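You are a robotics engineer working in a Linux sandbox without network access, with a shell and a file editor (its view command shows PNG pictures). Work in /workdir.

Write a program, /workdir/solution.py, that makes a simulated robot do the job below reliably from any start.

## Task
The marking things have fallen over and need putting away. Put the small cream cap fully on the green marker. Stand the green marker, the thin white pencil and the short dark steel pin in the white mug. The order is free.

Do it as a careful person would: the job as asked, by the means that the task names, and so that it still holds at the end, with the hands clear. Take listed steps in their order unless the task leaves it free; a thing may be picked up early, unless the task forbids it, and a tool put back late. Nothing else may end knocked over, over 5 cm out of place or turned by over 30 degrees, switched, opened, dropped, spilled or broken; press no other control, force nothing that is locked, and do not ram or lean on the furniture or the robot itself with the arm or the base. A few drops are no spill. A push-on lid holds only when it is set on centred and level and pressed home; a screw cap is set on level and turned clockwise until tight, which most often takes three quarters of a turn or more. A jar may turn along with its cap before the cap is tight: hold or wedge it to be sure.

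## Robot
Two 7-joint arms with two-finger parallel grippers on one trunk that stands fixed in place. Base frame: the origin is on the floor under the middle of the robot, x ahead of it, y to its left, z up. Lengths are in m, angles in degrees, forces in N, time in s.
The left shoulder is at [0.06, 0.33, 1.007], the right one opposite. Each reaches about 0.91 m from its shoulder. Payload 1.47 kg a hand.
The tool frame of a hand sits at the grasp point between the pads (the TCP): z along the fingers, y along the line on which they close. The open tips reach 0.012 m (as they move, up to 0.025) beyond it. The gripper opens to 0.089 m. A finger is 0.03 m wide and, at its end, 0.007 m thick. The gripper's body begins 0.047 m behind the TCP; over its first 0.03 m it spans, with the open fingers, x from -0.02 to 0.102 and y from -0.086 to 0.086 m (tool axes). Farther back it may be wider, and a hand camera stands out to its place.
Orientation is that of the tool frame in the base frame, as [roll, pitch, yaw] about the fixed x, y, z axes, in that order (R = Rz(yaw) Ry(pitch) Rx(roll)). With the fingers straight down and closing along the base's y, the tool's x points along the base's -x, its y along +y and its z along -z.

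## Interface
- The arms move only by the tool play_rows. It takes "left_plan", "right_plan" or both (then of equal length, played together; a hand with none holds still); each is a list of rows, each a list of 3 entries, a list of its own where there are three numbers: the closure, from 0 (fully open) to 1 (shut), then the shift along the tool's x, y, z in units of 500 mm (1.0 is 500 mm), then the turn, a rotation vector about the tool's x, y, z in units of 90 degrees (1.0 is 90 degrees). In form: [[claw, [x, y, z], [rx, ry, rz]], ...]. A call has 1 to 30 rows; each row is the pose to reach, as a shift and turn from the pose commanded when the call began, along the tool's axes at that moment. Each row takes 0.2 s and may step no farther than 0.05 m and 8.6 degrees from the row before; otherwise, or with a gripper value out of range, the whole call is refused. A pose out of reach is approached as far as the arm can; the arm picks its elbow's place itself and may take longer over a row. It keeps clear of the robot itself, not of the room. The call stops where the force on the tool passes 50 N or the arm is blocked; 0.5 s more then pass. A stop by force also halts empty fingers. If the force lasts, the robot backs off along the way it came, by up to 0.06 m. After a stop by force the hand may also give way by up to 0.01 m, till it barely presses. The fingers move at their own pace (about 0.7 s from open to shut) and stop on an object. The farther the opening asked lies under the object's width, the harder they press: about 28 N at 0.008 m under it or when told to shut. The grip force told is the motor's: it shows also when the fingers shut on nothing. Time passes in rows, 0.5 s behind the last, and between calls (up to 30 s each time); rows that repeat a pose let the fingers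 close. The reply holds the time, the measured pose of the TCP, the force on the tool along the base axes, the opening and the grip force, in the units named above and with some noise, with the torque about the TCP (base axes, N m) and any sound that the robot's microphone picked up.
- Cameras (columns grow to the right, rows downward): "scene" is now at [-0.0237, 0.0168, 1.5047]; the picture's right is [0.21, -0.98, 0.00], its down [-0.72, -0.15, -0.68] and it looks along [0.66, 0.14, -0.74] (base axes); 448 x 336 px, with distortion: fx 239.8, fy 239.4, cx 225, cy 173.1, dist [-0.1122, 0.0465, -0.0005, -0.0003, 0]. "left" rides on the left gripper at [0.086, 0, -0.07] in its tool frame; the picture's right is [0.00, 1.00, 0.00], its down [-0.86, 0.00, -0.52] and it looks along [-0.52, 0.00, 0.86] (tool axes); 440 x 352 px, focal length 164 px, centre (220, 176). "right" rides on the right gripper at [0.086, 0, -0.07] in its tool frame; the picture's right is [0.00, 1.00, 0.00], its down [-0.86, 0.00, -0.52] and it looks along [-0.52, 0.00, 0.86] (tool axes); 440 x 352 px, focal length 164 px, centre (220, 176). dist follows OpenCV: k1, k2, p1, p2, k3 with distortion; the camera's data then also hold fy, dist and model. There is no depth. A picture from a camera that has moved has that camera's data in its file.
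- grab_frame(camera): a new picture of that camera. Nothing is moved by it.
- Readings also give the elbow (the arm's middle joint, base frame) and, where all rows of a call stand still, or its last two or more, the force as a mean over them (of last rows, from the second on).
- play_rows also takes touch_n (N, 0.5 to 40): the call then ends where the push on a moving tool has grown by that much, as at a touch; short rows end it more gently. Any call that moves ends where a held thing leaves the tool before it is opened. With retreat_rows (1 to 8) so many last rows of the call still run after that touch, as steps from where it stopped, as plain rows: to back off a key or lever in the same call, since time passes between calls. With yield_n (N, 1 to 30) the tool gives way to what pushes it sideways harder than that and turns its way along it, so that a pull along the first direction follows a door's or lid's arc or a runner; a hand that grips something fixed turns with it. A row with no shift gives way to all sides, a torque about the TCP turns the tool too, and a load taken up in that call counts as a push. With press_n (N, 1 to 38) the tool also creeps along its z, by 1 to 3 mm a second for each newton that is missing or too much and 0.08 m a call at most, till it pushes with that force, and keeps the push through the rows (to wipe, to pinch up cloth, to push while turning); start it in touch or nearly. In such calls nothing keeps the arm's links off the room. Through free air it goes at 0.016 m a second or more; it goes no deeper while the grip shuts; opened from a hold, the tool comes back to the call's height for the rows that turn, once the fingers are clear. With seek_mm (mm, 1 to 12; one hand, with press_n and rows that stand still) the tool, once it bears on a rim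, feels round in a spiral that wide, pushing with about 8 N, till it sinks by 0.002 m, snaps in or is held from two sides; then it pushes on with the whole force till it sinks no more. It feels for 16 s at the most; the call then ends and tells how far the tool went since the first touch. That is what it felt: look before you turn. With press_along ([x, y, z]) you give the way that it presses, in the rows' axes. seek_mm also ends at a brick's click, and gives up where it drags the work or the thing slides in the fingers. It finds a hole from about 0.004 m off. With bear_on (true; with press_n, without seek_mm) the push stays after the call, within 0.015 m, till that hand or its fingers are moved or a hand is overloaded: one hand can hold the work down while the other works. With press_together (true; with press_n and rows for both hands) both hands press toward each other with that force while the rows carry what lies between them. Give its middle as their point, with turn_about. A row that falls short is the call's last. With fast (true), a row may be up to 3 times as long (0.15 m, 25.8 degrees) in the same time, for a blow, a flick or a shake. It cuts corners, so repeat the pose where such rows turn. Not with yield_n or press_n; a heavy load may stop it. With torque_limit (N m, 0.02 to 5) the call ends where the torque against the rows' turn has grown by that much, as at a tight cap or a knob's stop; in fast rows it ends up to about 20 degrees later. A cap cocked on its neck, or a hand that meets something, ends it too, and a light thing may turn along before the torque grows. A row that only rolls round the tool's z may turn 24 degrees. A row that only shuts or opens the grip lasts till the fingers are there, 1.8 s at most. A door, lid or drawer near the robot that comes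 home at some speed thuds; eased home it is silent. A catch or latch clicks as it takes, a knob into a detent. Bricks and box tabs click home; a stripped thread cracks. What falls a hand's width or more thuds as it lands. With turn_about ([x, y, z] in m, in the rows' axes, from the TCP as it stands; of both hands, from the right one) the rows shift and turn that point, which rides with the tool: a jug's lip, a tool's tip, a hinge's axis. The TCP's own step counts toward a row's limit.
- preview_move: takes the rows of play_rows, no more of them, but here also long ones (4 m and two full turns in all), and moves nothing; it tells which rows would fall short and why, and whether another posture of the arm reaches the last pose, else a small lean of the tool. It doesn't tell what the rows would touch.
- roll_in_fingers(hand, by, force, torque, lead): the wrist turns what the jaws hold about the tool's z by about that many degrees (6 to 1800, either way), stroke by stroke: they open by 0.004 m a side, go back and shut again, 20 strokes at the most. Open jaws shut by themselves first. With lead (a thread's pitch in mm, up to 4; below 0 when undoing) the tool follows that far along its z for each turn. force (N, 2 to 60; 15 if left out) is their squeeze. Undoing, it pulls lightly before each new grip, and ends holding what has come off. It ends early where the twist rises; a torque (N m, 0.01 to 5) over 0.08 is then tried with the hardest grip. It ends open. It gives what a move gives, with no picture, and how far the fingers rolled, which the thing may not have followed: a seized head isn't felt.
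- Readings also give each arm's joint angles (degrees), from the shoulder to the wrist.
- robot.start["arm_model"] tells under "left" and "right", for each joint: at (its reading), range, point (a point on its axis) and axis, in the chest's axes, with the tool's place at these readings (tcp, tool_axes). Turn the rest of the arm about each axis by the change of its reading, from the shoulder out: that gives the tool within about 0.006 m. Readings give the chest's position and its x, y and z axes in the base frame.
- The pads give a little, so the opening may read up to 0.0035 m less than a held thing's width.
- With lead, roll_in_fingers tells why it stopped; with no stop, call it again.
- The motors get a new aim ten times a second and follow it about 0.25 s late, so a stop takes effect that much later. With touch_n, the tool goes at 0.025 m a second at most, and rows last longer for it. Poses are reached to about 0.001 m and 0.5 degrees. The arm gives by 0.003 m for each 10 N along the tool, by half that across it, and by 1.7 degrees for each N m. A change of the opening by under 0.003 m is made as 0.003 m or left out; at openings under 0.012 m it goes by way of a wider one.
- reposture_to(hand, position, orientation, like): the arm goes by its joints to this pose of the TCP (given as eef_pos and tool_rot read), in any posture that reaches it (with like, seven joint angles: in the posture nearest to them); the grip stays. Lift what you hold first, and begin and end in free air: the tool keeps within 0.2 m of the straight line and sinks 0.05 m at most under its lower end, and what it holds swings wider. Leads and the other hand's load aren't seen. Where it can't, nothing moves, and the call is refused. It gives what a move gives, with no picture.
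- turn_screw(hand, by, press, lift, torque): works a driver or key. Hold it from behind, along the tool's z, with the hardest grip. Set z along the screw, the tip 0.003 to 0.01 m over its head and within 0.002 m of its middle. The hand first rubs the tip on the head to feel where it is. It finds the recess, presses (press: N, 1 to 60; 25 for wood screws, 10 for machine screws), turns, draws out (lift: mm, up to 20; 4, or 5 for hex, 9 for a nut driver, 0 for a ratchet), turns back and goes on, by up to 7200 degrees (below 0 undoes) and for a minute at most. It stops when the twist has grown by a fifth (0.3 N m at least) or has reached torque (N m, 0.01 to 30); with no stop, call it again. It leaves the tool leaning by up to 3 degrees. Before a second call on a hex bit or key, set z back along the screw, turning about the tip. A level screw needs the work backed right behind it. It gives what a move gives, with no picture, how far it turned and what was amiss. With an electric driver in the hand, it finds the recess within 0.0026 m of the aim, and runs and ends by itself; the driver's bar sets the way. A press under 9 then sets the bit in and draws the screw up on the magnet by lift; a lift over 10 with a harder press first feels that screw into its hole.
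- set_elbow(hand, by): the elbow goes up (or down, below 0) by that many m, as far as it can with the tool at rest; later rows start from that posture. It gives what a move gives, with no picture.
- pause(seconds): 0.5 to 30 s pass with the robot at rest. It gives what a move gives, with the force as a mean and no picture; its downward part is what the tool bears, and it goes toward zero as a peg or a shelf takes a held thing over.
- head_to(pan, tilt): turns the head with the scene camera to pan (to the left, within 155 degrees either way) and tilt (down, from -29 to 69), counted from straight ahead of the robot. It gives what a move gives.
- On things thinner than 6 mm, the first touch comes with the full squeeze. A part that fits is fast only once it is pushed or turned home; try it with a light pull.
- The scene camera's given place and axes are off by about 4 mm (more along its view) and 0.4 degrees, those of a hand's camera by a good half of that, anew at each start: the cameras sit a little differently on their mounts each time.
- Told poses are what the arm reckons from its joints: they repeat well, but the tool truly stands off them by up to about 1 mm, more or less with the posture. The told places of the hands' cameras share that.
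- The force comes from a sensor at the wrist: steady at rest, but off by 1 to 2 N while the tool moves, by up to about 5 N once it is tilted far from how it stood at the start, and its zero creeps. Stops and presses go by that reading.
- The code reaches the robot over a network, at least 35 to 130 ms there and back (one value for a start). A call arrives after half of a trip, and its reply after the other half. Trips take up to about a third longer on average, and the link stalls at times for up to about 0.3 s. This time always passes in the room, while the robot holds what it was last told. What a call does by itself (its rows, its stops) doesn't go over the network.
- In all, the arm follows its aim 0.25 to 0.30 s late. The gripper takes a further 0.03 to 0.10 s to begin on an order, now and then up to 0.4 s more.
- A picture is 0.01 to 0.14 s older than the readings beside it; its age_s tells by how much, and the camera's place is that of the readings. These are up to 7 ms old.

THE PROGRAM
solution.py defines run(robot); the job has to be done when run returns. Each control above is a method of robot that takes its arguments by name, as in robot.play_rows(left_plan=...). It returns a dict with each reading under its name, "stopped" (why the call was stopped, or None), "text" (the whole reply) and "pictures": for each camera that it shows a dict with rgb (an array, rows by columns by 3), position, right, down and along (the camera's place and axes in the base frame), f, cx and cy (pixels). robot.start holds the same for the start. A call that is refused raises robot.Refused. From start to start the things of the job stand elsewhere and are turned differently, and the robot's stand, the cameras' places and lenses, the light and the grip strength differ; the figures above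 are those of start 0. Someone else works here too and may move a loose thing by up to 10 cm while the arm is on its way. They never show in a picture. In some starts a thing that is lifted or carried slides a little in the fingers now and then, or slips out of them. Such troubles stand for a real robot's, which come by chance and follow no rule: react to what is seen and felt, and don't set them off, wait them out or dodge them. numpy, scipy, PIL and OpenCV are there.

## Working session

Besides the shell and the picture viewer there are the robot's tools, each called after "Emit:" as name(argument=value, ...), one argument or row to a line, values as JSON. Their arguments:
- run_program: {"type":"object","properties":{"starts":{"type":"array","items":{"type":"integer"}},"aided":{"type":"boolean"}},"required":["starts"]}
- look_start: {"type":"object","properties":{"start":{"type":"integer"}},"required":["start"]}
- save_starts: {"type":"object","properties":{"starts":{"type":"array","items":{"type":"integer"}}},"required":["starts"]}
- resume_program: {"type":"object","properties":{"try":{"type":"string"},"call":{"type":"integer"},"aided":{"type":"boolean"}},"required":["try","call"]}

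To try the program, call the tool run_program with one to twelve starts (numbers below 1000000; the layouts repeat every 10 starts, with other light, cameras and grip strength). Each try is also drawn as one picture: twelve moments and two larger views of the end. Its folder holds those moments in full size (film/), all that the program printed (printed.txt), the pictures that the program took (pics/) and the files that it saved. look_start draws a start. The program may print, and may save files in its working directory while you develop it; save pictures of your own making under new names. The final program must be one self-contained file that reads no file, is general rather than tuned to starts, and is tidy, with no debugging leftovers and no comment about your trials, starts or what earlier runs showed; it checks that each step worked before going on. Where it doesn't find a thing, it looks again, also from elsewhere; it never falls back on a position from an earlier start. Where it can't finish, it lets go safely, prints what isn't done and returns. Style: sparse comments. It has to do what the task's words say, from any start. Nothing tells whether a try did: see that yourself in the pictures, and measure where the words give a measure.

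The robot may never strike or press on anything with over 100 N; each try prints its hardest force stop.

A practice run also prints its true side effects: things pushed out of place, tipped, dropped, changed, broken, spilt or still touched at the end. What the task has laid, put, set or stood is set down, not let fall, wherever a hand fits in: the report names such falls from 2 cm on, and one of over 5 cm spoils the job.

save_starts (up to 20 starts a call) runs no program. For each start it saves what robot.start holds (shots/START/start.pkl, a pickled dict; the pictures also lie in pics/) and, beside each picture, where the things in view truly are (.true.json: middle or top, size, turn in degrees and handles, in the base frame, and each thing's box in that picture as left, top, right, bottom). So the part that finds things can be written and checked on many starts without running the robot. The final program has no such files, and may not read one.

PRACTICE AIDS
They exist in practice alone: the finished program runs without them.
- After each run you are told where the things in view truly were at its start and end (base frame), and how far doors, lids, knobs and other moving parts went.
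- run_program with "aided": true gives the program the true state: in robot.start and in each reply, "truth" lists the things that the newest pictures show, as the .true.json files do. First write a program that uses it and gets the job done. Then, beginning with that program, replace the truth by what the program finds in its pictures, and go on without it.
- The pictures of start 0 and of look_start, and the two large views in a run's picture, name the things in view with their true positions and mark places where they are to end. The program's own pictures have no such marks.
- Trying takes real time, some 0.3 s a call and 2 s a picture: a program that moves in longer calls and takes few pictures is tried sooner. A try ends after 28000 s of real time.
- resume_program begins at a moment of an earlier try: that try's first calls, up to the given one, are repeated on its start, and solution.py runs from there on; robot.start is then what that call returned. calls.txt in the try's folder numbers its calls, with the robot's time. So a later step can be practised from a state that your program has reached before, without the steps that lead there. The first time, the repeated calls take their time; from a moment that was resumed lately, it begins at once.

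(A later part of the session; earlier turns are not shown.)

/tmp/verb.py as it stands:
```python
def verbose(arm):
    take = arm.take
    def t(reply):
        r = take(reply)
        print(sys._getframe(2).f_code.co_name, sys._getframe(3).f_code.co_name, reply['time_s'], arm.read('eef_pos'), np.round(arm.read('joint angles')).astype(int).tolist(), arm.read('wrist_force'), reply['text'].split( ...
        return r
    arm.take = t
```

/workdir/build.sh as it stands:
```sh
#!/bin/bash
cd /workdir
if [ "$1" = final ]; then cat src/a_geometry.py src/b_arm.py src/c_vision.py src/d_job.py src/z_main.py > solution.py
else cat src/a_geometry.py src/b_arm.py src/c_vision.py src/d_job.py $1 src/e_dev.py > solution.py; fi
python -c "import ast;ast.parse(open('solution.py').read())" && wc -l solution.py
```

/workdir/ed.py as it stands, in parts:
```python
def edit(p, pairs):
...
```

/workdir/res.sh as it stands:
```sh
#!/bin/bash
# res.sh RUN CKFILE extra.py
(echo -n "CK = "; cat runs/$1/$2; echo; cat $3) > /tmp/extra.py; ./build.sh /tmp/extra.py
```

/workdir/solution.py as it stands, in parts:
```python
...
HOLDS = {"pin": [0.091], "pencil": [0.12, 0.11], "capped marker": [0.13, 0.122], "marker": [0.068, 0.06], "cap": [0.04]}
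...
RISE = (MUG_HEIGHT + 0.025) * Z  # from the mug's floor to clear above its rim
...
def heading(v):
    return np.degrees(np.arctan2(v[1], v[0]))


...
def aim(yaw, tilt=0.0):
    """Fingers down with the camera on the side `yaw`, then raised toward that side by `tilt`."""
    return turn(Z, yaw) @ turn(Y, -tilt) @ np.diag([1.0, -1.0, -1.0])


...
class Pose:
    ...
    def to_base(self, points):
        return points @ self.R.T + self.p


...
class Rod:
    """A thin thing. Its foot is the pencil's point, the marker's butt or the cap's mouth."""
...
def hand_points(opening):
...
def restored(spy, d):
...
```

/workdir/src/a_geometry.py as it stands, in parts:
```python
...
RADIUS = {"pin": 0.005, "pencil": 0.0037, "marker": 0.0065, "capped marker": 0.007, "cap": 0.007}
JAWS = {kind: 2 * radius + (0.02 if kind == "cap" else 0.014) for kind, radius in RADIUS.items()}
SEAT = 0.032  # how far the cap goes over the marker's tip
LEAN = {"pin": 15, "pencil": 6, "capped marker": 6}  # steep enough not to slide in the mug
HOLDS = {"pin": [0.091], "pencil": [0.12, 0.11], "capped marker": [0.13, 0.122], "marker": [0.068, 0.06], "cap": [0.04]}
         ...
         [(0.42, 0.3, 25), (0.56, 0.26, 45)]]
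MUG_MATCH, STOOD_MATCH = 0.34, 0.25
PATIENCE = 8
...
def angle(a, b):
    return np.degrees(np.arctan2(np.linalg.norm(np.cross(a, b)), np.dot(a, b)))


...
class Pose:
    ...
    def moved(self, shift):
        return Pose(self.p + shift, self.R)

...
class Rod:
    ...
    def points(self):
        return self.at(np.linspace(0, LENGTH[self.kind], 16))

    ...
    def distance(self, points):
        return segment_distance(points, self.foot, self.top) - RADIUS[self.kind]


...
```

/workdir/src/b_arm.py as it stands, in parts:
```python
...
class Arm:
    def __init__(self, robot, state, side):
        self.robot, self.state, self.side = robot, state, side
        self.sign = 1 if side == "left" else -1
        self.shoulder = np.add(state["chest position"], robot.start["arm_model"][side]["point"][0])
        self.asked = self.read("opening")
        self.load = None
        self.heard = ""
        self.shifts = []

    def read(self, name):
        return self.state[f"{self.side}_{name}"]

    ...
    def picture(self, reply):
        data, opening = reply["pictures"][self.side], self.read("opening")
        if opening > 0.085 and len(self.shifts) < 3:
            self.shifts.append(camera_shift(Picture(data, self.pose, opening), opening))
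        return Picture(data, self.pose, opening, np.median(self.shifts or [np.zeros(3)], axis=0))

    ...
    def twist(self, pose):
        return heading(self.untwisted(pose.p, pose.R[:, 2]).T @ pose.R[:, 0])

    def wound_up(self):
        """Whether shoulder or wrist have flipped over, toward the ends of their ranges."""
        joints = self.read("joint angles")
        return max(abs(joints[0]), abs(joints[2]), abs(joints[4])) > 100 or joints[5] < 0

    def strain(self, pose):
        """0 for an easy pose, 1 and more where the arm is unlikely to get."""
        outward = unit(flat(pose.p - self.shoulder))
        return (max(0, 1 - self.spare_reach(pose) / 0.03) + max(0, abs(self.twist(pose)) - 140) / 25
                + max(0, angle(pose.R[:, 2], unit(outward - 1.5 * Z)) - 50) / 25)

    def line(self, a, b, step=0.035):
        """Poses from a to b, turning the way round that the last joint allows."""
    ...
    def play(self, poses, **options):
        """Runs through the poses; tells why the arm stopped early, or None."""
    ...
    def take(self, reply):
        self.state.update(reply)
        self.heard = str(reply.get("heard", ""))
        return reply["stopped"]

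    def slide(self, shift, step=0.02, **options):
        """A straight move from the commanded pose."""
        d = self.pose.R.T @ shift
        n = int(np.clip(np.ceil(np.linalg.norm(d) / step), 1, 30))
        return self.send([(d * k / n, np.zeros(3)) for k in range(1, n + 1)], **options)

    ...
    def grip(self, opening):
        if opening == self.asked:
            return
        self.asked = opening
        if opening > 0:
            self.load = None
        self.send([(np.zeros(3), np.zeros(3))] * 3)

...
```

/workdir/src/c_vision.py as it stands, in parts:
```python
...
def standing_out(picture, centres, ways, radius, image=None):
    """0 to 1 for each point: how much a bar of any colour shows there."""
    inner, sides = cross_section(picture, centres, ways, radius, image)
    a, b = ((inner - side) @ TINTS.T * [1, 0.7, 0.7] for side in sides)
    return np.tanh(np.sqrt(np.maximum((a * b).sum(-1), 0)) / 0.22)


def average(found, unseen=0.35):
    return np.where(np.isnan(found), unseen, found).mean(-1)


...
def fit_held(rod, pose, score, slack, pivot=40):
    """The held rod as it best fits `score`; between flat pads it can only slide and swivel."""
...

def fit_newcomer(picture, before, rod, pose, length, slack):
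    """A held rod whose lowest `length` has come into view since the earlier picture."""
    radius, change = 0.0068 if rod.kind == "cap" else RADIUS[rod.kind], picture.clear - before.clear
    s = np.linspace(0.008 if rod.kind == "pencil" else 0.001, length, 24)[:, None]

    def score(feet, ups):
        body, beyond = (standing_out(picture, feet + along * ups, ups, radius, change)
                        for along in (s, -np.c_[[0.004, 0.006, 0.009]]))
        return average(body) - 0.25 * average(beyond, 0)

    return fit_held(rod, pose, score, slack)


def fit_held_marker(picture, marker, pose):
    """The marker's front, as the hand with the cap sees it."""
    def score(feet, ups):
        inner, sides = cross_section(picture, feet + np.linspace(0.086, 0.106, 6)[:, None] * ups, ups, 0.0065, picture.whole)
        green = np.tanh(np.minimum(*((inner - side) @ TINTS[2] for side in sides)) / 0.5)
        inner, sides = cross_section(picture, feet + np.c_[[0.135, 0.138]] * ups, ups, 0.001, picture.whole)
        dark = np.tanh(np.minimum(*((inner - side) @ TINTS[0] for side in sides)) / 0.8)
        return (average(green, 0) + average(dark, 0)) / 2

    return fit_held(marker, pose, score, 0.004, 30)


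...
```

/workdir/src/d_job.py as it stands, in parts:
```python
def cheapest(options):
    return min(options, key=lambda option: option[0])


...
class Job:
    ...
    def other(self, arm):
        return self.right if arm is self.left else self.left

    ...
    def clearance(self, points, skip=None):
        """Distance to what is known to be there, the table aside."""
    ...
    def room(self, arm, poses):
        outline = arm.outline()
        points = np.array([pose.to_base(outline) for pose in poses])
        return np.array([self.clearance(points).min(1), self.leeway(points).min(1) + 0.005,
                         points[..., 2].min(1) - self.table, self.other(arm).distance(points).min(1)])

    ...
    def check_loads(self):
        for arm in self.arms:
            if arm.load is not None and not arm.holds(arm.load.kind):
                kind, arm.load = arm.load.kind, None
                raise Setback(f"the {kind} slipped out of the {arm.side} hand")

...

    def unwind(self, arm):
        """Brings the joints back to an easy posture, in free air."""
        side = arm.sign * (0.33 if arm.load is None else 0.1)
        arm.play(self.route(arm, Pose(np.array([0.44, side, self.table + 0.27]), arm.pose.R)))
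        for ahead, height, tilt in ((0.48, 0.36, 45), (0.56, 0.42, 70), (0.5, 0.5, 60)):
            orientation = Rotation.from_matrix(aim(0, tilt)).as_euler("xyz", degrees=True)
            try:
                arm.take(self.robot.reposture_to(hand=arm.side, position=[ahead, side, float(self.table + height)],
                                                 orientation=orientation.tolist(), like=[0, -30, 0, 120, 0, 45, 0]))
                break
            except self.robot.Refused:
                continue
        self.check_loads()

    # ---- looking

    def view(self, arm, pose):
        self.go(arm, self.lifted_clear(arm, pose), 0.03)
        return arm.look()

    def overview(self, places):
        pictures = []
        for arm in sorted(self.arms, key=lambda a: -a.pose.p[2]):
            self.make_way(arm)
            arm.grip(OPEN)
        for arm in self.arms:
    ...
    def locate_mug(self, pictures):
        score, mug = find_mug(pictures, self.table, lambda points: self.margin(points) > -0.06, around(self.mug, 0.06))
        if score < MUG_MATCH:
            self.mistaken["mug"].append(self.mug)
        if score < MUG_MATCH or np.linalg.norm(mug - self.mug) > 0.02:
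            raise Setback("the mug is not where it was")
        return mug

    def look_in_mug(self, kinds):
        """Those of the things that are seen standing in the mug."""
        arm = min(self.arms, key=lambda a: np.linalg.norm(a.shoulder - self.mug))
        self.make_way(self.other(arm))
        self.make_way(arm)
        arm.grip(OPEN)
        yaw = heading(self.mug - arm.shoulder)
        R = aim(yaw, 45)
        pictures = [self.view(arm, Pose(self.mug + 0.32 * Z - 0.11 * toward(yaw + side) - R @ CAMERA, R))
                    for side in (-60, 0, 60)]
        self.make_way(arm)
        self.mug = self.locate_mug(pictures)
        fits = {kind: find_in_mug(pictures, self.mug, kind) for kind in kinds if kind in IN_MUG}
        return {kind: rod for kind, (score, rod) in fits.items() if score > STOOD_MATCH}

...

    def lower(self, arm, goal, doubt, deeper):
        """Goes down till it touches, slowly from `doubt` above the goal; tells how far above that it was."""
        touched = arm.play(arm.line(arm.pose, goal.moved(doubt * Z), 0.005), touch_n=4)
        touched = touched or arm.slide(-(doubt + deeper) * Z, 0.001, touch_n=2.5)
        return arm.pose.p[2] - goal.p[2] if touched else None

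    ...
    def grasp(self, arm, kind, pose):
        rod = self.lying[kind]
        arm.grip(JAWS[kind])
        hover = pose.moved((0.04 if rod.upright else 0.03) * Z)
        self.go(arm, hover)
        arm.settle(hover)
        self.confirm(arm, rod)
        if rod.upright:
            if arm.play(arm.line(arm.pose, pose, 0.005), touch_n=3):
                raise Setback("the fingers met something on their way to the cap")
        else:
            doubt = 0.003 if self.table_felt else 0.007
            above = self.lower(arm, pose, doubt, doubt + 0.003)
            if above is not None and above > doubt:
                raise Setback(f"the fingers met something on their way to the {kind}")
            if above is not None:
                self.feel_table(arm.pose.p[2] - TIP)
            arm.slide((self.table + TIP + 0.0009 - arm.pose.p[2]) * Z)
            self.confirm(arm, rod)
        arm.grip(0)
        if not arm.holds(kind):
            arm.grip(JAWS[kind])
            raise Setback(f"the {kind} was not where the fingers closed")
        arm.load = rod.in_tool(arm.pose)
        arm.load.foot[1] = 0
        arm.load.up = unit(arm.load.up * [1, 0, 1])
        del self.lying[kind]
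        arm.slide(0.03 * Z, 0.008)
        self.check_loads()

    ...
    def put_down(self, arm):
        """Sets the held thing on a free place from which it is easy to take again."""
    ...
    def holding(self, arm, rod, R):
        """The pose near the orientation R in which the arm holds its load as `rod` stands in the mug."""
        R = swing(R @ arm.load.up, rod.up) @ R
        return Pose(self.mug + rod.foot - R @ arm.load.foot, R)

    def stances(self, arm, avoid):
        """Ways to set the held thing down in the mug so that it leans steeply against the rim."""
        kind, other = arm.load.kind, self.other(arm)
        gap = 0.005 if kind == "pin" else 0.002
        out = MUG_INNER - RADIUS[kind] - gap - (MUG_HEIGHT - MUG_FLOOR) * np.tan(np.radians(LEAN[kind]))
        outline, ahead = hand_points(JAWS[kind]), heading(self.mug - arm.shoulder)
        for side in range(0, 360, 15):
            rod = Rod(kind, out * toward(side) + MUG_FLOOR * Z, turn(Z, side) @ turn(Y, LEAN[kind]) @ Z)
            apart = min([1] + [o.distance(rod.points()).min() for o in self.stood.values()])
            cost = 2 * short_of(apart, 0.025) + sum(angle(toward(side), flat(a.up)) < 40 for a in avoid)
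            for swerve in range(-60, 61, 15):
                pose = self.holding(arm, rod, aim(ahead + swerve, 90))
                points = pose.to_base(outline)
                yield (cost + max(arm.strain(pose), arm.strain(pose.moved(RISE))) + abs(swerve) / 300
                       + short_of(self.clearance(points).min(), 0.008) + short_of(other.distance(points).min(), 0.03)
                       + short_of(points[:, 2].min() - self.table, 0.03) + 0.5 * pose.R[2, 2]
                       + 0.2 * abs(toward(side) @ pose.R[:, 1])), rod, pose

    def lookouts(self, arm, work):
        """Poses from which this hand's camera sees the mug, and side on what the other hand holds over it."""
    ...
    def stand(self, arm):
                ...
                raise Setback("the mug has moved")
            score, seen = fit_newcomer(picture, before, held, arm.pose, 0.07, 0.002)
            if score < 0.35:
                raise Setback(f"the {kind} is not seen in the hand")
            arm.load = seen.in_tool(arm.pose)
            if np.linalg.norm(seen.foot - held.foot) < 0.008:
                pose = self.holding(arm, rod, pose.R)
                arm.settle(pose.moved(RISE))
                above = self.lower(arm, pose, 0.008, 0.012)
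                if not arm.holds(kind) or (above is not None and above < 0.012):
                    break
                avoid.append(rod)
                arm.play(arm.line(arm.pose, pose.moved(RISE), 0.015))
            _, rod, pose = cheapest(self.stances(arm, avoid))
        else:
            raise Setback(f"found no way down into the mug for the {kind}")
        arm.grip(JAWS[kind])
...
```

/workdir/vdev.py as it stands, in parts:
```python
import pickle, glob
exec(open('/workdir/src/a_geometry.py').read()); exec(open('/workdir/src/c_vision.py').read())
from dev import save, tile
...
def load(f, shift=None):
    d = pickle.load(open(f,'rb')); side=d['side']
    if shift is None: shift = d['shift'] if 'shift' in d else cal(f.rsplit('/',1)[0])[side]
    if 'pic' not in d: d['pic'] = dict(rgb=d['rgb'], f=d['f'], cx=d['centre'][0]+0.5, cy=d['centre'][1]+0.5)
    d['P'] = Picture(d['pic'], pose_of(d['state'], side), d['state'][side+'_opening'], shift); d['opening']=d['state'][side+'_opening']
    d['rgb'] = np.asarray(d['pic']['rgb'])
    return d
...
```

```bash
cd /workdir && cat ed.py && cat > /tmp/e1.py <<'EOF'
from ed import edit
edit('src/a_geometry.py', [
('LEAN = {"pin": 15, "pencil": 6, "capped marker": 6}', 'LEAN = {"pin": 15, "pencil": 4, "capped marker": 6}'),
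('MUG_MATCH, STOOD_MATCH', 'EASY = np.array([14, -43, -18, 125, -4, 61, -21.0])  # a posture far from the ends of all joints\nMUG_MATCH, STOOD_MATCH'),
])
edit('src/b_arm.py', [
('''        self.shoulder = np.add(state["chest position"], robot.start["arm_model"][side]["point"][0])
''', '''        self.model = {name: np.array(value) for name, value in robot.start["arm_model"][side].items()}
        self.shoulder = state["chest position"] + self.model["point"][0]
'''),
('''    def wound_up(self):''', '''    def posed(self, joints):
        """The tool's pose and the elbow's place at these joint angles."""
        model = self.model
        p, R, elbow = model["tcp"], model["tool_axes"].T, model["point"][3]
        turns = Rotation.from_rotvec(model["axis"] * np.radians(joints - model["at"])[:, None]).as_matrix()
        for k, (T, point) in reversed(list(enumerate(zip(turns, model["point"])))):
            p, R, elbow = T @ (p - point) + point, T @ R, T @ (elbow - point) + point if k < 3 else elbow
        return Pose(p + self.state["chest position"], R), elbow + self.state["chest position"]

    def reposture(self, joints):
        pose, _ = self.posed(joints)
        orientation = Rotation.from_matrix(pose.R).as_euler("xyz", degrees=True)
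        self.take(self.robot.reposture_to(hand=self.side, position=pose.p.tolist(), orientation=orientation.tolist(),
                                          like=joints.tolist()))

    def wound_up(self):'''),
])
edit('src/c_vision.py', [
(('def fit_newcomer', 'def fit_held_marker'), '''def fit_newcomer(picture, before, rod, pose, length, slack):
    """A held rod whose lowest `length` has come into view since the earlier picture."""
    radius, change = 0.0068 if rod.kind == "cap" else RADIUS[rod.kind], picture.clear - before.clear
    slant = np.radians(angle(rod.foot - picture.eye, rod.up))
    bulge = 0 if rod.kind == "pencil" else 0.8 * radius / max(abs(np.tan(slant)), 0.5)  # a flat end, seen aslant
    s = np.linspace(0.011 if rod.kind == "pencil" else 0.001 - bulge, length, 24)[:, None]

    def score(feet, ups):
        body, beyond = (standing_out(picture, feet + along * ups, ups, radius, change)
                        for along in (s, -bulge - np.c_[[0.004, 0.006, 0.009]]))
        return average(body) - 0.25 * average(beyond, 0)

    return fit_held(rod, pose, score, slack)


'''),
])
edit('src/d_job.py', [
(('    def unwind(self, arm):', '    # ---- looking'), '''    def unwind(self, arm):
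        """Takes the joints back to an easy posture, by the roomiest of many ways."""
        start, (low, high) = np.array(arm.read("joint angles")), arm.model["range"].T
        shares = np.linspace(0, 1, 25)[1:, None]
        window = np.array([[0.25, -0.55, self.table + 0.1], [0.72, 0.55, self.table + 0.6]])

        def rated(detour):
            way = np.clip(start + shares * (EASY - start) + np.sin(np.pi * shares) * detour, low + 2, high - 2)
            poses, elbows = zip(*map(arm.posed, way))
            places = np.array([pose.p for pose in poses])
            return (np.maximum(0.04 - self.room(arm, poses), 0).sum() + np.abs(detour).sum() / 5000
                    + np.maximum(self.table + 0.15 - np.array(elbows)[:, 2], 0).sum()
                    + 0.2 * np.abs(places - places.clip(*window)).sum()), way

        random, best = np.random.default_rng(0), np.zeros(7)
        for spread in (40, 25, 12):
            best = min([best, *(best + random.normal(0, spread, (40, 7)))], key=lambda detour: rated(detour)[0])
        for joints in rated(best)[1][2::3]:
            try:
                arm.reposture(joints)
            except self.robot.Refused:
                continue
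            self.check_loads()

'''),
('''    def lower(self, arm, goal, doubt, deeper):
        """Goes down till it touches, slowly from `doubt` above the goal; tells how far above that it was."""
        touched = arm.play(arm.line(arm.pose, goal.moved(doubt * Z), 0.005), touch_n=4)
        touched = touched or arm.slide(-(doubt + deeper) * Z, 0.001, touch_n=2.5)
''', '''    def lower(self, arm, goal, doubt, deeper, up=Z):
        """Goes down till it touches, slowly from `doubt` above the goal; tells how far above that it was."""
        touched = arm.play(arm.line(arm.pose, goal.moved(doubt * up), 0.005), touch_n=4)
        touched = touched or arm.slide(-(doubt + deeper) * up, 0.001, touch_n=2.5)
'''),
('above = self.lower(arm, pose, 0.008, 0.012)', 'above = self.lower(arm, pose, 0.008, 0.016, rod.up)'),
('''        arm.grip(JAWS[kind])
        # Straight''', '''        arm.slide(0.001 * rod.up)
        arm.grip(JAWS[kind])
        # Straight'''),
('self.mug = self.locate_mug(pictures)\n        score, rod', 'self.mug = self.locate_mug(pictures[:1])\n        score, rod'),
])
EOF
python /tmp/e1.py && cat > /tmp/x3.py <<'EOF'
def FAULT(job, spy):
    arm = job.left
    verbose(arm)
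    print(arm.pose, arm.posed(np.array(arm.read('joint angles'))), arm.read('elbow'))
    t = time.process_time(); job.unwind(arm); print(time.process_time() - t)
    job.put_down(arm)
    return True
EOF
cat /tmp/verb.py >> /tmp/x3.py; ls runs/014_start21/ck*
```

```text
def edit(p, pairs):
    s=open(p).read()
    for a,b in pairs:
        if isinstance(a,tuple):
            i=s.index(a[0]); j=s.index(a[1],i) if a[1] else len(s); s=s[:i]+b+s[j:]
        else:
            assert s.count(a)==1,(a,s.count(a)); s=s.replace(a,b)
    open(p,'w').write(s)
runs/014_start21/ck000_survey.txt
runs/014_start21/ck018_cap_marker.txt
runs/014_start21/ck018_pick.txt
runs/014_start21/ck029_pick.txt
runs/014_start21/ck069_put_down.txt
runs/014_start21/ck074_pick.txt
runs/014_start21/ck082_survey.txt
runs/014_start21/ck099_pick.txt
runs/014_start21/ck110_stand.txt
runs/014_start21/ck125_pick.txt
runs/014_start21/ck137_stand.txt
runs/014_start21/ck152_pick.txt
runs/014_start21/ck165_stand.txt
runs/014_start21/ck181_put_down.txt
runs/014_start21/ck185_put_down.txt
runs/014_start21/ck189_put_down.txt
runs/014_start21/ck193_put_down.txt
runs/014_start21/ck197_put_down.txt
runs/014_start21/ck201_put_down.txt
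runs/014_start21/ck205_put_down.txt
runs/014_start21/ck209_put_down.txt
runs/014_start21/ck213_put_down.txt
runs/014_start21/ck217_put_down.txt
runs/014_start21/ck221_put_down.txt
runs/014_start21/ck225_put_down.txt
runs/014_start21/ck229_put_down.txt
runs/014_start21/ck233_put_down.txt
runs/014_start21/ck237_put_down.txt
runs/014_start21/ck241_put_down.txt
runs/014_start21/ck245_put_down.txt
runs/014_start21/ck249_put_down.txt
```

```bash
cd /workdir && ./res.sh 014_start21 ck189_put_down.txt /tmp/x3.py
```

```text
1454 solution.py
```

Emit:
resume_program(
  try="014_start21",
  call=189,
  aided=true,
)

```text
start 21: the program ran to its end; ended at 369 s after 13 calls; force stops 0; side effects: none; picture: runs/023_start21/film.png
truly, at the start (base frame, m): timber marker middle [0.571, 0.209, 0.876], turned -90.0 degrees; water mug middle [0.734, -0.041, 0.91], turned -142.0 degrees; mechanical pencil middle [0.543, 0.089, 0.874], turned -90.0 degrees; steel pin middle [0.548, -0.01, 0.875], turned -90.0 degrees; marker cap middle [0.58, -0.081, 0.897], turned -90.0 degrees
truly, at the end (base frame, m): timber marker middle [0.559, 0.053, 0.877], turned -1.0 degrees; water mug middle [0.733, -0.044, 0.91], turned -141.0 degrees; mechanical pencil middle [0.768, -0.012, 0.946], turned -86.0 degrees; steel pin middle [0.764, -0.05, 0.921], turned -71.0 degrees; marker cap middle [0.561, 0.119, 0.878], turned -1.0 degrees; pale end board middle [0.733, 0.435, 0.879], turned -128.0 degrees
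Pose(p=array([0.4855, 0.0594, 1.0382]), R=array([[ 0.37917647, -0.87698297,  0.29517128],
       [-0.92452776, -0.37229154,  0.08153176],
       [ 0.03838781, -0.30380896, -0.95195929]])) (Pose(p=array([0.48558421, 0.05885386, 1.03805718]), R=array([[ 0.37891194, -0.87693966,  0.29566438],
       [-0.92457042, -0.37256112,  0.07986237],
       [ 0.04011316, -0.30362794, -0.9519514 ]])), array([0.28489939, 0.27366019, 1.19373008])) [0.2849, 0.2738, 1.1938]
unwind g 346.3 [0.5768, 0.0437, 1.0904] [3, 37, 68, 80, 100, -74, -156] [-0.1, 1.1, -0.6] 
unwind g 347.7 [0.6358, 0.029, 1.1856] [5, 25, 55, 87, 85, -54, -136] [0.3, 1.2, -0.5] 
unwind g 349.0 [0.6505, 0.0148, 1.2781] [8, 14, 42, 93, 70, -36, -117] [0.6, 1.3, 0.1] 
unwind g 350.2 [0.6363, 0.0185, 1.337] [8, 3, 32, 99, 56, -17, -100] [0.1, 1.8, 0.7] 
unwind g 352.3 [0.6122, 0.0574, 1.3521] [8, -9, 20, 106, 40, 3, -79] [0.2, 1.1, 0.6] 
unwind g 353.7 [0.5794, 0.1416, 1.3327] [11, -20, 7, 112, 24, 22, -59] [0.3, 1.1, 0.2] 
unwind g 355.1 [0.5256, 0.261, 1.2855] [13, -32, -6, 119, 11, 41, -41] [0.5, 0.7, 0.3] 
unwind g 356.4 [0.4418, 0.3837, 1.2141] [13, -43, -18, 125, -3, 61, -21] [-0.1, 0.5, 0.0] 
0.87949245
play go 361.9 [0.5598, 0.1119, 0.9185] [9, 18, 17, 103, -7, 60, 118] [-0.7, 0.2, -0.4] 
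play lower 363.4 [0.56, 0.1114, 0.9006] [9, 19, 17, 105, -7, 58, 118] [-0.3, -0.2, -0.1] 
slide lower 365.6 [0.5603, 0.1112, 0.8961] [9, 19, 17, 105, -7, 57, 118] [-0.5, 0.2, 1.0] 
grip put_down 367.0 [0.56, 0.1119, 0.8955] [9, 19, 16, 105, -7, 57, 119] [-0.5, -0.1, 0.2] 
slide put_down 368.7 [0.5599, 0.1118, 0.9355] [9, 17, 17, 102, -6, 62, 118] [-0.4, -0.1, 0.1]
```

```bash
cd /workdir && cat > /tmp/e2.py <<'EOF'
from ed import edit
edit('src/d_job.py', [
('''        shares = np.linspace(0, 1, 25)[1:, None]
''', '''        goal, shares = EASY + 40 * (arm.load is not None) * np.eye(7)[0], np.linspace(0, 1, 25)[1:, None]
'''),
('shares * (EASY - start)', 'shares * (goal - start)'),
('''            for swerve in range(-60, 61, 15):
                pose = self.holding(arm, rod, aim(ahead + swerve, 90))
''', '''            for swerve in (30, 37, 44):  # a level hand that points straight ahead would flip the wrist over
                pose = self.holding(arm, rod, aim(ahead - arm.sign * swerve, 90))
'''),
('+ abs(swerve) / 300\n', '+ abs(swerve - 37) / 200\n'),
])
EOF
python /tmp/e2.py && ./build.sh && cat > t8.py <<'EOF'
import pickle,glob,itertools,numpy as np
from solution import *
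class Fake:
    start=pickle.load(open(sorted(glob.glob('shots/*/start.pkl'))[0],'rb'))
d=eval(open('runs/014_start24/ck139_stand.txt').read())
class S: start=Fake.start; T={}
for mug in [(0.58,-0.05),(0.66,0.0),(0.735,-0.04),(0.75,0.08),(0.6,0.12)]:
  for sides in itertools.product((0,1),repeat=3):
    job=restored(S,d); job.mug=np.array([*mug,0.87]); job.lying={}; job.stood={}
    out=[]
    for kind,k in zip(('pin','pencil','capped marker'),sides):
        arm=job.arms[k]; other=job.other(arm); other.load=None
        job.state[other.side+'_eef_pos']=[0.42,other.sign*0.36,1.1]; job.state[other.side+'_elbow']=[0.0,other.sign*0.4,1.25]
        arm.load=Rod(kind,np.array([-HOLDS[kind][0],0,0.021]),X)
        c,rod,pose=cheapest(job.stances(arm,[]))
        job.state[arm.side+'_eef_pos']=pose.moved(RISE-0.085*X).p.tolist(); job.state[arm.side+'_tool_rot']=Rotation.from_matrix(pose.R).as_euler('xyz',degrees=True).tolist()
        lc,lp=cheapest(job.lookouts(other,pose))
        out.append(f"{kind[:3]} {arm.side[0]} c={c:5.2f} side {heading(rod.up):5.0f} sw {heading(pose.R[:,2])-heading(job.mug-arm.shoulder):4.0f} cl {job.clearance(pose.to_base(hand_points(JAWS[kind]))).min()*1000:3.0f} look {lc:5.2f}")
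        job.stood[kind]=rod; arm.load=None
    print(mug,' | '.join(out))
EOF
python t8.py
```

```text
1439 solution.py
(0.58, -0.05) pin l c= 0.76 side   -75 sw  -37 cl   1 look -0.15 | pen l c= 1.51 side   -15 sw  -30 cl  14 look -0.30 | cap l c= 1.54 side  -120 sw  -30 cl  20 look -0.15
(0.58, -0.05) pin l c= 0.76 side   -75 sw  -37 cl   1 look -0.15 | pen l c= 1.51 side   -15 sw  -30 cl  14 look -0.30 | cap r c= 0.43 side    75 sw   30 cl   8 look -0.19
(0.58, -0.05) pin l c= 0.76 side   -75 sw  -37 cl   1 look -0.15 | pen r c= 0.55 side    60 sw   30 cl  10 look -0.30 | cap l c= 1.57 side     0 sw  -30 cl   8 look -0.30
(0.58, -0.05) pin l c= 0.76 side   -75 sw  -37 cl   1 look -0.15 | pen r c= 0.55 side    60 sw   30 cl  10 look -0.30 | cap r c= 0.85 side   120 sw   37 cl  11 look -0.15
(0.58, -0.05) pin r c= 0.79 side    60 sw   30 cl   1 look -0.26 | pen l c= 0.58 side   -75 sw  -30 cl  10 look -0.15 | cap l c= 1.00 side  -135 sw  -37 cl  13 look -0.10
(0.58, -0.05) pin r c= 0.79 side    60 sw   30 cl   1 look -0.26 | pen l c= 0.58 side   -75 sw  -30 cl  10 look -0.15 | cap r c= 1.68 side   135 sw   30 cl   9 look -0.19
(0.58, -0.05) pin r c= 0.79 side    60 sw   30 cl   1 look -0.26 | pen r c= 1.56 side   120 sw   37 cl  15 look -0.12 | cap l c= 0.67 side  -120 sw  -37 cl   7 look -0.11
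(0.58, -0.05) pin r c= 0.79 side    60 sw   30 cl   1 look -0.26 | pen r c= 1.56 side   120 sw   37 cl  15 look -0.12 | cap r c= 1.53 side     0 sw   30 cl  22 look -0.31
(0.66, 0.0) pin l c= 0.78 side   -60 sw  -30 cl   1 look -0.26 | pen l c= 1.56 side  -120 sw  -37 cl  15 look -0.12 | cap l c= 1.53 side     0 sw  -30 cl  22 look -0.31
(0.66, 0.0) pin l c= 0.78 side   -60 sw  -30 cl   1 look -0.26 | pen l c= 1.56 side  -120 sw  -37 cl  15 look -0.12 | cap r c= 0.83 side   120 sw   44 cl   7 look -0.11
(0.66, 0.0) pin l c= 0.78 side   -60 sw  -30 cl   1 look -0.26 | pen r c= 0.55 side    60 sw   30 cl   8 look -0.30 | cap l c= 1.52 side  -120 sw  -30 cl   8 look -0.18
(0.66, 0.0) pin l c= 0.78 side   -60 sw  -30 cl   1 look -0.26 | pen r c= 0.55 side    60 sw   30 cl   8 look -0.30 | cap r c= 0.85 side   120 sw   37 cl  11 look -0.15
(0.66, 0.0) pin r c= 0.78 side    60 sw   30 cl   1 look -0.26 | pen l c= 0.55 side   -60 sw  -30 cl   8 look -0.30 | cap l c= 0.85 side  -120 sw  -37 cl  11 look -0.15
(0.66, 0.0) pin r c= 0.78 side    60 sw   30 cl   1 look -0.26 | pen l c= 0.55 side   -60 sw  -30 cl   8 look -0.30 | cap r c= 1.52 side   120 sw   30 cl   8 look -0.18
(0.66, 0.0) pin r c= 0.78 side    60 sw   30 cl   1 look -0.26 | pen r c= 1.56 side   120 sw   37 cl  15 look -0.12 | cap l c= 0.83 side  -120 sw  -44 cl   7 look -0.11
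(0.66, 0.0) pin r c= 0.78 side    60 sw   30 cl   1 look -0.26 | pen r c= 1.56 side   120 sw   37 cl  15 look -0.12 | cap r c= 1.53 side     0 sw   30 cl  22 look -0.31
(0.735, -0.04) pin l c= 0.78 side   -60 sw  -30 cl   1 look -0.26 | pen l c= 1.56 side  -120 sw  -37 cl  15 look -0.12 | cap l c= 1.53 side     0 sw  -30 cl  22 look -0.31
(0.735, -0.04) pin l c= 0.78 side   -60 sw  -30 cl   1 look -0.26 | pen l c= 1.56 side  -120 sw  -37 cl  15 look -0.12 | cap r c= 0.85 side   105 sw   30 cl   6 look -0.20
(0.735, -0.04) pin l c= 0.78 side   -60 sw  -30 cl   1 look -0.26 | pen r c= 0.57 side    60 sw   30 cl   9 look -0.28 | cap l c= 1.52 side  -120 sw  -30 cl   8 look -0.18
(0.735, -0.04) pin l c= 0.78 side   -60 sw  -30 cl   1 look -0.26 | pen r c= 0.57 side    60 sw   30 cl   9 look -0.28 | cap r c= 0.96 side   120 sw   37 cl  12 look -0.17
(0.735, -0.04) pin r c= 0.71 side    60 sw   37 cl   1 look -0.25 | pen l c= 0.55 side   -60 sw  -30 cl   8 look -0.30 | cap l c= 0.85 side  -120 sw  -37 cl  11 look -0.15
(0.735, -0.04) pin r c= 0.71 side    60 sw   37 cl   1 look -0.25 | pen l c= 0.55 side   -60 sw  -30 cl   8 look -0.30 | cap r c= 1.57 side   -15 sw   30 cl  10 look -0.30
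(0.735, -0.04) pin r c= 0.71 side    60 sw   37 cl   1 look -0.25 | pen r c= 1.54 side     0 sw   30 cl  15 look -0.31 | cap l c= 0.50 side   -90 sw  -30 cl  16 look -0.18
(0.735, -0.04) pin r c= 0.71 side    60 sw   37 cl   1 look -0.25 | pen r c= 1.54 side     0 sw   30 cl  15 look -0.31 | cap r c= 1.53 side   105 sw   30 cl  19 look -0.20
(0.75, 0.08) pin l c= 0.81 side   -60 sw  -37 cl   1 look -0.27 | pen l c= 1.49 side     0 sw  -30 cl  14 look -0.31 | cap l c= 1.56 side  -105 sw  -30 cl  20 look -0.17
(0.75, 0.08) pin l c= 0.81 side   -60 sw  -37 cl   1 look -0.27 | pen l c= 1.49 side     0 sw  -30 cl  14 look -0.31 | cap r c= 0.49 side    90 sw   30 cl  15 look -0.17
(0.75, 0.08) pin l c= 0.81 side   -60 sw  -37 cl   1 look -0.27 | pen r c= 0.58 side    60 sw   30 cl   8 look -0.29 | cap l c= 1.50 side    15 sw  -30 cl   8 look -0.31
(0.75, 0.08) pin l c= 0.81 side   -60 sw  -37 cl   1 look -0.27 | pen r c= 0.58 side    60 sw   30 cl   8 look -0.29 | cap r c= 0.84 side   120 sw   37 cl  10 look -0.14
(0.75, 0.08) pin r c= 0.76 side    60 sw   30 cl   1 look -0.25 | pen l c= 0.61 side   -60 sw  -37 cl   9 look -0.30 | cap l c= 1.03 side  -120 sw  -37 cl  13 look -0.20
(0.75, 0.08) pin r c= 0.76 side    60 sw   30 cl   1 look -0.25 | pen l c= 0.61 side   -60 sw  -37 cl   9 look -0.30 | cap r c= 1.57 side     0 sw   30 cl   9 look -0.31
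(0.75, 0.08) pin r c= 0.76 side    60 sw   30 cl   1 look -0.25 | pen r c= 1.54 side   120 sw   37 cl  14 look -0.10 | cap l c= 1.07 side  -105 sw  -30 cl   4 look -0.17
(0.75, 0.08) pin r c= 0.76 side    60 sw   30 cl   1 look -0.25 | pen r c= 1.54 side   120 sw   37 cl  14 look -0.10 | cap r c= 1.54 side    15 sw   30 cl  19 look -0.31
(0.6, 0.12) pin l c= 0.76 side   -60 sw  -37 cl   1 look -0.26 | pen l c= 1.52 side     0 sw  -30 cl  14 look -0.31 | cap l c= 1.54 side  -105 sw  -30 cl  20 look -0.17
(0.6, 0.12) pin l c= 0.76 side   -60 sw  -37 cl   1 look -0.26 | pen l c= 1.52 side     0 sw  -30 cl  14 look -0.31 | cap r c= 0.44 side    90 sw   30 cl  10 look -0.13
(0.6, 0.12) pin l c= 0.76 side   -60 sw  -37 cl   1 look -0.26 | pen r c= 0.56 side    75 sw   30 cl  10 look -0.13 | cap l c= 1.58 side    15 sw  -30 cl   8 look -0.31
(0.6, 0.12) pin l c= 0.76 side   -60 sw  -37 cl   1 look -0.26 | pen r c= 0.56 side    75 sw   30 cl  10 look -0.13 | cap r c= 0.93 side   135 sw   37 cl  12 look -0.08
(0.6, 0.12) pin r c= 0.76 side    75 sw   37 cl   1 look -0.11 | pen l c= 0.58 side   -60 sw  -30 cl  10 look -0.29 | cap l c= 0.99 side  -120 sw  -37 cl  13 look -0.19
(0.6, 0.12) pin r c= 0.76 side    75 sw   37 cl   1 look -0.11 | pen l c= 0.58 side   -60 sw  -30 cl  10 look -0.29 | cap r c= 1.77 side   150 sw   30 cl  13 look -0.13
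(0.6, 0.12) pin r c= 0.76 side    75 sw   37 cl   1 look -0.11 | pen r c= 1.56 side    15 sw   30 cl  15 look -0.31 | cap l c= 0.46 side   -75 sw  -30 cl  12 look -0.24
(0.6, 0.12) pin r c= 0.76 side    75 sw   37 cl   1 look -0.11 | pen r c= 1.56 side    15 sw   30 cl  15 look -0.31 | cap r c= 1.52 side   120 sw   30 cl  19 look -0.13
```

```bash
cd /workdir && cat > t9.py <<'EOF'
exec(open('t8.py').read().split('for mug in')[0])
job=restored(S,d); job.mug=np.array([0.66,0,0.87]); job.lying={}; job.stood={}
for kind in ('pin','pencil','capped marker'):
    arm=job.left; other=job.right; other.load=None
    job.state[other.side+'_eef_pos']=[0.42,other.sign*0.36,1.1]; job.state[other.side+'_elbow']=[0.0,other.sign*0.4,1.25]
    arm.load=Rod(kind,np.array([-HOLDS[kind][0],0,0.021]),X)
    L=list(job.stances(arm,[]))
    print(kind)
    for c,rod,pose in L[1::6]:
        pts=pose.to_base(hand_points(JAWS[kind]))
        print(f"side {heading(rod.up):5.0f} c {c:.2f} strain {arm.strain(pose):.2f} tw {arm.twist(pose):.0f} apart {min([1]+[o.distance(rod.points()).min() for o in job.stood.values()])*1000:.0f} cl {job.clearance(pts).min()*1000:.0f} table {(pts[:,2].min()-0.87)*1000:.0f}")
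    job.stood[kind]=cheapest(L)[1]
EOF
python t9.py
```

```text
pin
side     0 c 2.49 strain 0.37 tw 5 apart 1000 cl -1 table 5
side    30 c 4.17 strain 0.65 tw 2 apart 1000 cl -2 table -31
side    60 c 5.53 strain 0.91 tw 2 apart 1000 cl -2 table -65
side    90 c 6.51 strain 1.10 tw 6 apart 1000 cl -2 table -88
side   120 c 6.60 strain 1.14 tw 14 apart 1000 cl -1 table -94
side   150 c 6.22 strain 1.03 tw 22 apart 1000 cl -2 table -81
side   180 c 5.01 strain 0.78 tw 28 apart 1000 cl -2 table -53
side  -150 c 3.36 strain 0.47 tw 30 apart 1000 cl -1 table -17
side  -120 c 1.92 strain 0.19 tw 29 apart 1000 cl -2 table 17
side   -90 c 1.18 strain 0.01 tw 24 apart 1000 cl -2 table 40
side   -60 c 0.90 strain 0.00 tw 18 apart 1000 cl -0 table 46
side   -30 c 1.15 strain 0.14 tw 11 apart 1000 cl -0 table 33
pencil
side     0 c 1.79 strain 0.53 tw 14 apart 19 cl 16 table 12
side    30 c 1.92 strain 0.62 tw 13 apart 23 cl 26 table 2
side    60 c 2.13 strain 0.70 tw 14 apart 27 cl 27 table -7
side    90 c 2.31 strain 0.74 tw 15 apart 29 cl 27 table -13
side   120 c 2.30 strain 0.74 tw 16 apart 30 cl 27 table -15
side   150 c 2.22 strain 0.69 tw 18 apart 29 cl 27 table -11
side   180 c 1.94 strain 0.60 tw 19 apart 27 cl 27 table -4
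side  -150 c 1.68 strain 0.51 tw 19 apart 23 cl 26 table 6
side  -120 c 1.56 strain 0.43 tw 19 apart 19 cl 15 table 15
side   -90 c 1.91 strain 0.39 tw 18 apart 11 cl 8 table 21
side   -60 c 2.87 strain 0.39 tw 16 apart -3 cl 12 table 23
side   -30 c 2.07 strain 0.44 tw 15 apart 11 cl 8 table 19
capped marker
side     0 c 1.75 strain 0.50 tw 12 apart 13 cl 23 table 26
side    30 c 2.08 strain 0.62 tw 11 apart 17 cl 35 table 11
side    60 c 2.37 strain 0.74 tw 12 apart 21 cl 36 table -3
side    90 c 2.51 strain 0.81 tw 13 apart 23 cl 36 table -12
side   120 c 2.48 strain 0.81 tw 16 apart 24 cl 36 table -14
side   150 c 2.39 strain 0.75 tw 19 apart 23 cl 36 table -9
side   180 c 2.12 strain 0.64 tw 20 apart 21 cl 29 table 2
side  -150 c 2.35 strain 0.50 tw 21 apart 10 cl 13 table 17
side  -120 c 2.73 strain 0.39 tw 21 apart -3 cl 9 table 31
side   -90 c 3.02 strain 0.32 tw 19 apart 8 cl -2 table 40
side   -60 c 3.14 strain 0.32 tw 17 apart -4 cl 4 table 42
side   -30 c 1.81 strain 0.39 tw 14 apart 8 cl 17 table 37
```

```bash
cd /workdir && ./build.sh
```

```text
1439 solution.py
```

Emit:
run_program(
  starts=[31,32,33,34,35,36,37,38,39,40],
  aided=true,
)

```text
start 31: the program ran to its end; ended at 290 s after 171 calls; force stops 0; side effects: none; picture: runs/024_start31/film.png
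truly, at the start (base frame, m): timber marker middle [0.571, 0.209, 0.876], turned -90.0 degrees; water mug middle [0.734, -0.041, 0.91], turned -142.0 degrees; mechanical pencil middle [0.543, 0.089, 0.874], turned -90.0 degrees; steel pin middle [0.547, -0.01, 0.875], turned -90.0 degrees; marker cap middle [0.58, -0.081, 0.897], turned -90.0 degrees
truly, at the end (base frame, m): timber marker middle [0.776, -0.038, 0.945], turned -130.0 degrees; water mug middle [0.734, -0.041, 0.91], turned -142.0 degrees; mechanical pencil middle [0.761, -0.063, 0.947], turned -145.0 degrees; steel pin middle [0.758, -0.011, 0.921], turned -44.0 degrees; pale end board middle [0.733, 0.435, 0.879], turned -128.0 degrees

start 32: the program ran to its end; ended at 743 s after 442 calls; force stops 0; side effects: none; picture: runs/024_start32/film.png
truly, at the start (base frame, m): timber marker middle [0.521, 0.109, 0.876], turned -90.0 degrees; water mug middle [0.691, 0.088, 0.91], turned 169.0 degrees; mechanical pencil middle [0.493, -0.011, 0.874], turned -90.0 degrees; steel pin middle [0.497, -0.11, 0.875], turned -90.0 degrees; marker cap middle [0.53, -0.181, 0.897], turned -90.0 degrees
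truly, at the end (base frame, m): timber marker middle [0.672, 0.192, 0.866], turned -89.0 degrees; water mug middle [0.691, 0.088, 0.91], turned 169.0 degrees; mechanical pencil middle [0.739, 0.086, 0.947], turned -139.0 degrees; steel pin middle [0.718, 0.065, 0.92], turned -162.0 degrees; marker cap middle [0.607, 0.193, 0.867], turned -90.0 degrees; pale end board middle [0.683, 0.335, 0.879], turned -128.0 degrees
the capped marker is not seen in the mug; looking again
the capped marker was not where the fingers closed; looking again
the capped marker is not where it seemed to be; looking again
the capped marker is not where it seemed to be; looking again
the capped marker is not where it seemed to be; looking again
the capped marker is not where it seemed to be; looking again
the capped marker is not where it seemed to be; looking again
the capped marker is not where it seemed to be; looking again
Not done: the capped marker is not in the mug

start 33: the program ran to its end; ended at 295 s after 181 calls; force stops 0; side effects: none; picture: runs/024_start33/film.png
truly, at the start (base frame, m): timber marker middle [0.571, 0.209, 0.876], turned -90.0 degrees; water mug middle [0.723, 0.044, 0.91], turned 83.0 degrees; mechanical pencil middle [0.543, 0.089, 0.874], turned -90.0 degrees; steel pin middle [0.547, -0.01, 0.875], turned -90.0 degrees; marker cap middle [0.58, -0.081, 0.897], turned -90.0 degrees
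truly, at the end (base frame, m): timber marker middle [0.711, 0.043, 0.931], turned -150.0 degrees; water mug middle [0.723, 0.044, 0.91], turned 83.0 degrees; mechanical pencil middle [0.698, 0.02, 0.931], turned -104.0 degrees; steel pin middle [0.734, 0.009, 0.921], turned 43.0 degrees; pale end board middle [0.733, 0.435, 0.879], turned -128.0 degrees; marker cap middle [0.71, 0.085, 0.982], turned -160.0 degrees

start 34: the program ran to its end; ended at 438 s after 269 calls; force stops 0; side effects: none; picture: runs/024_start34/film.png
truly, at the start (base frame, m): timber marker middle [0.521, 0.159, 0.876], turned -90.0 degrees; water mug middle [0.687, -0.006, 0.91], turned -157.0 degrees; mechanical pencil middle [0.493, 0.039, 0.874], turned -90.0 degrees; steel pin middle [0.497, -0.06, 0.875], turned -90.0 degrees; marker cap middle [0.53, -0.131, 0.897], turned -90.0 degrees
truly, at the end (base frame, m): water mug middle [0.667, 0.0, 0.91], turned 175.0 degrees; mechanical pencil middle [0.674, -0.02, 0.93], turned -118.0 degrees; steel pin middle [0.656, 0.002, 0.921], turned 40.0 degrees; pale end board middle [0.683, 0.385, 0.879], turned -128.0 degrees; marker cap middle [0.646, 0.008, 1.007], turned -159.0 degrees
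found no way down into the mug for the pencil; looking again
the capped marker is not seen in the mug; looking again

start 35: the program ran to its end; ended at 272 s after 172 calls; force stops 0; side effects: none; picture: runs/024_start35/film.png
truly, at the start (base frame, m): timber marker middle [0.471, 0.209, 0.876], turned -90.0 degrees; water mug middle [0.587, -0.067, 0.91], turned -50.0 degrees; mechanical pencil middle [0.443, 0.089, 0.874], turned -90.0 degrees; steel pin middle [0.447, -0.01, 0.875], turned -90.0 degrees; marker cap middle [0.48, -0.081, 0.897], turned -90.0 degrees
truly, at the end (base frame, m): timber marker middle [0.567, -0.067, 0.931], turned 167.0 degrees; water mug middle [0.587, -0.067, 0.91], turned -50.0 degrees; mechanical pencil middle [0.595, -0.084, 0.947], turned -157.0 degrees; steel pin middle [0.589, -0.034, 0.921], turned 163.0 degrees; marker cap middle [0.558, -0.11, 0.98], turned -137.0 degrees; pale end board middle [0.633, 0.435, 0.879], turned -128.0 degrees

start 36: the program ran to its end; ended at 291 s after 180 calls; force stops 0; side effects: none; picture: runs/024_start36/film.png
truly, at the start (base frame, m): timber marker middle [0.521, 0.159, 0.876], turned -90.0 degrees; water mug middle [0.659, -0.048, 0.91], turned 91.0 degrees; mechanical pencil middle [0.493, 0.039, 0.874], turned -90.0 degrees; steel pin middle [0.497, -0.06, 0.875], turned -90.0 degrees; marker cap middle [0.53, -0.131, 0.897], turned -90.0 degrees
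truly, at the end (base frame, m): timber marker middle [0.647, -0.092, 0.944], turned -136.0 degrees; water mug middle [0.659, -0.048, 0.91], turned 91.0 degrees; mechanical pencil middle [0.676, -0.068, 0.929], turned 65.0 degrees; steel pin middle [0.668, -0.083, 0.92], turned 42.0 degrees; pale end board middle [0.683, 0.385, 0.879], turned -128.0 degrees; marker cap middle [0.644, -0.105, 1.008], turned -134.0 degrees

start 37: the program ran to its end; ended at 368 s after 225 calls; force stops 0; side effects: none; picture: runs/024_start37/film.png
truly, at the start (base frame, m): timber marker middle [0.571, 0.159, 0.876], turned -90.0 degrees; water mug middle [0.741, 0.015, 0.91], turned 37.0 degrees; mechanical pencil middle [0.543, 0.039, 0.874], turned -90.0 degrees; steel pin middle [0.548, -0.06, 0.875], turned -90.0 degrees; marker cap middle [0.58, -0.131, 0.897], turned -90.0 degrees
truly, at the end (base frame, m): timber marker middle [0.714, -0.021, 0.945], turned -159.0 degrees; water mug middle [0.741, 0.015, 0.91], turned 37.0 degrees; mechanical pencil middle [0.737, -0.026, 0.947], turned -158.0 degrees; steel pin middle [0.74, 0.028, 0.921], turned -39.0 degrees; pale end board middle [0.733, 0.385, 0.879], turned -128.0 degrees; marker cap middle [0.709, -0.028, 1.01], turned -154.0 degrees
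the marker has moved; looking again

start 38: the program ran to its end; ended at 650 s after 372 calls; force stops 0; side effects: marker on the floor; marker/cap on the floor; picture: runs/024_start38/film.png
truly, at the start (base frame, m): timber marker middle [0.521, 0.159, 0.876], turned -90.0 degrees; water mug middle [0.684, -0.114, 0.91], turned 117.0 degrees; mechanical pencil middle [0.493, 0.039, 0.874], turned -90.0 degrees; steel pin middle [0.497, -0.06, 0.875], turned -90.0 degrees; marker cap middle [0.53, -0.131, 0.897], turned -90.0 degrees
truly, at the end (base frame, m): water mug middle [0.684, -0.114, 0.91], turned 117.0 degrees; mechanical pencil middle [0.667, -0.105, 0.947], turned -34.0 degrees; steel pin middle [0.708, -0.11, 0.921], turned -56.0 degrees; pale end board middle [0.683, 0.385, 0.879], turned -128.0 degrees
the marker has moved; looking again
the capped marker is not seen in the mug; looking again
the capped marker is not to be seen; looking again
the capped marker is not to be seen; looking again
Not done: the capped marker is not in the mug

start 39: the program ran to its end; ended at 323 s after 188 calls; force stops 0; side effects: none; picture: runs/024_start39/film.png
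truly, at the start (base frame, m): timber marker middle [0.521, 0.109, 0.876], turned -90.0 degrees; water mug middle [0.641, -0.198, 0.91], turned -14.0 degrees; mechanical pencil middle [0.493, -0.011, 0.874], turned -90.0 degrees; steel pin middle [0.498, -0.11, 0.875], turned -90.0 degrees; marker cap middle [0.53, -0.181, 0.897], turned -90.0 degrees
truly, at the end (base frame, m): timber marker middle [0.657, -0.185, 0.945], turned -34.0 degrees; water mug middle [0.641, -0.195, 0.91], turned -14.0 degrees; mechanical pencil middle [0.628, -0.157, 0.947], turned -46.0 degrees; steel pin middle [0.633, -0.214, 0.921], turned 30.0 degrees; marker cap middle [0.667, -0.185, 1.009], turned 45.0 degrees; pale end board middle [0.683, 0.335, 0.879], turned -128.0 degrees

start 40: the program ran to its end; ended at 367 s after 217 calls; force stops 0; side effects: none; picture: runs/024_start40/film.png
truly, at the start (base frame, m): timber marker middle [0.521, 0.159, 0.876], turned -90.0 degrees; water mug middle [0.679, -0.086, 0.91], turned -147.0 degrees; mechanical pencil middle [0.493, 0.039, 0.874], turned -90.0 degrees; steel pin middle [0.498, -0.06, 0.875], turned -90.0 degrees; marker cap middle [0.53, -0.131, 0.897], turned -90.0 degrees
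truly, at the end (base frame, m): timber marker middle [0.723, -0.078, 0.945], turned 174.0 degrees; water mug middle [0.679, -0.086, 0.91], turned -148.0 degrees; mechanical pencil middle [0.706, -0.085, 0.927], turned 23.0 degrees; steel pin middle [0.702, -0.1, 0.921], turned 43.0 degrees; pale end board middle [0.683, 0.385, 0.879], turned -128.0 degrees; marker cap middle [0.73, -0.078, 1.01], turned -153.0 degrees
the marker has moved; looking again
```

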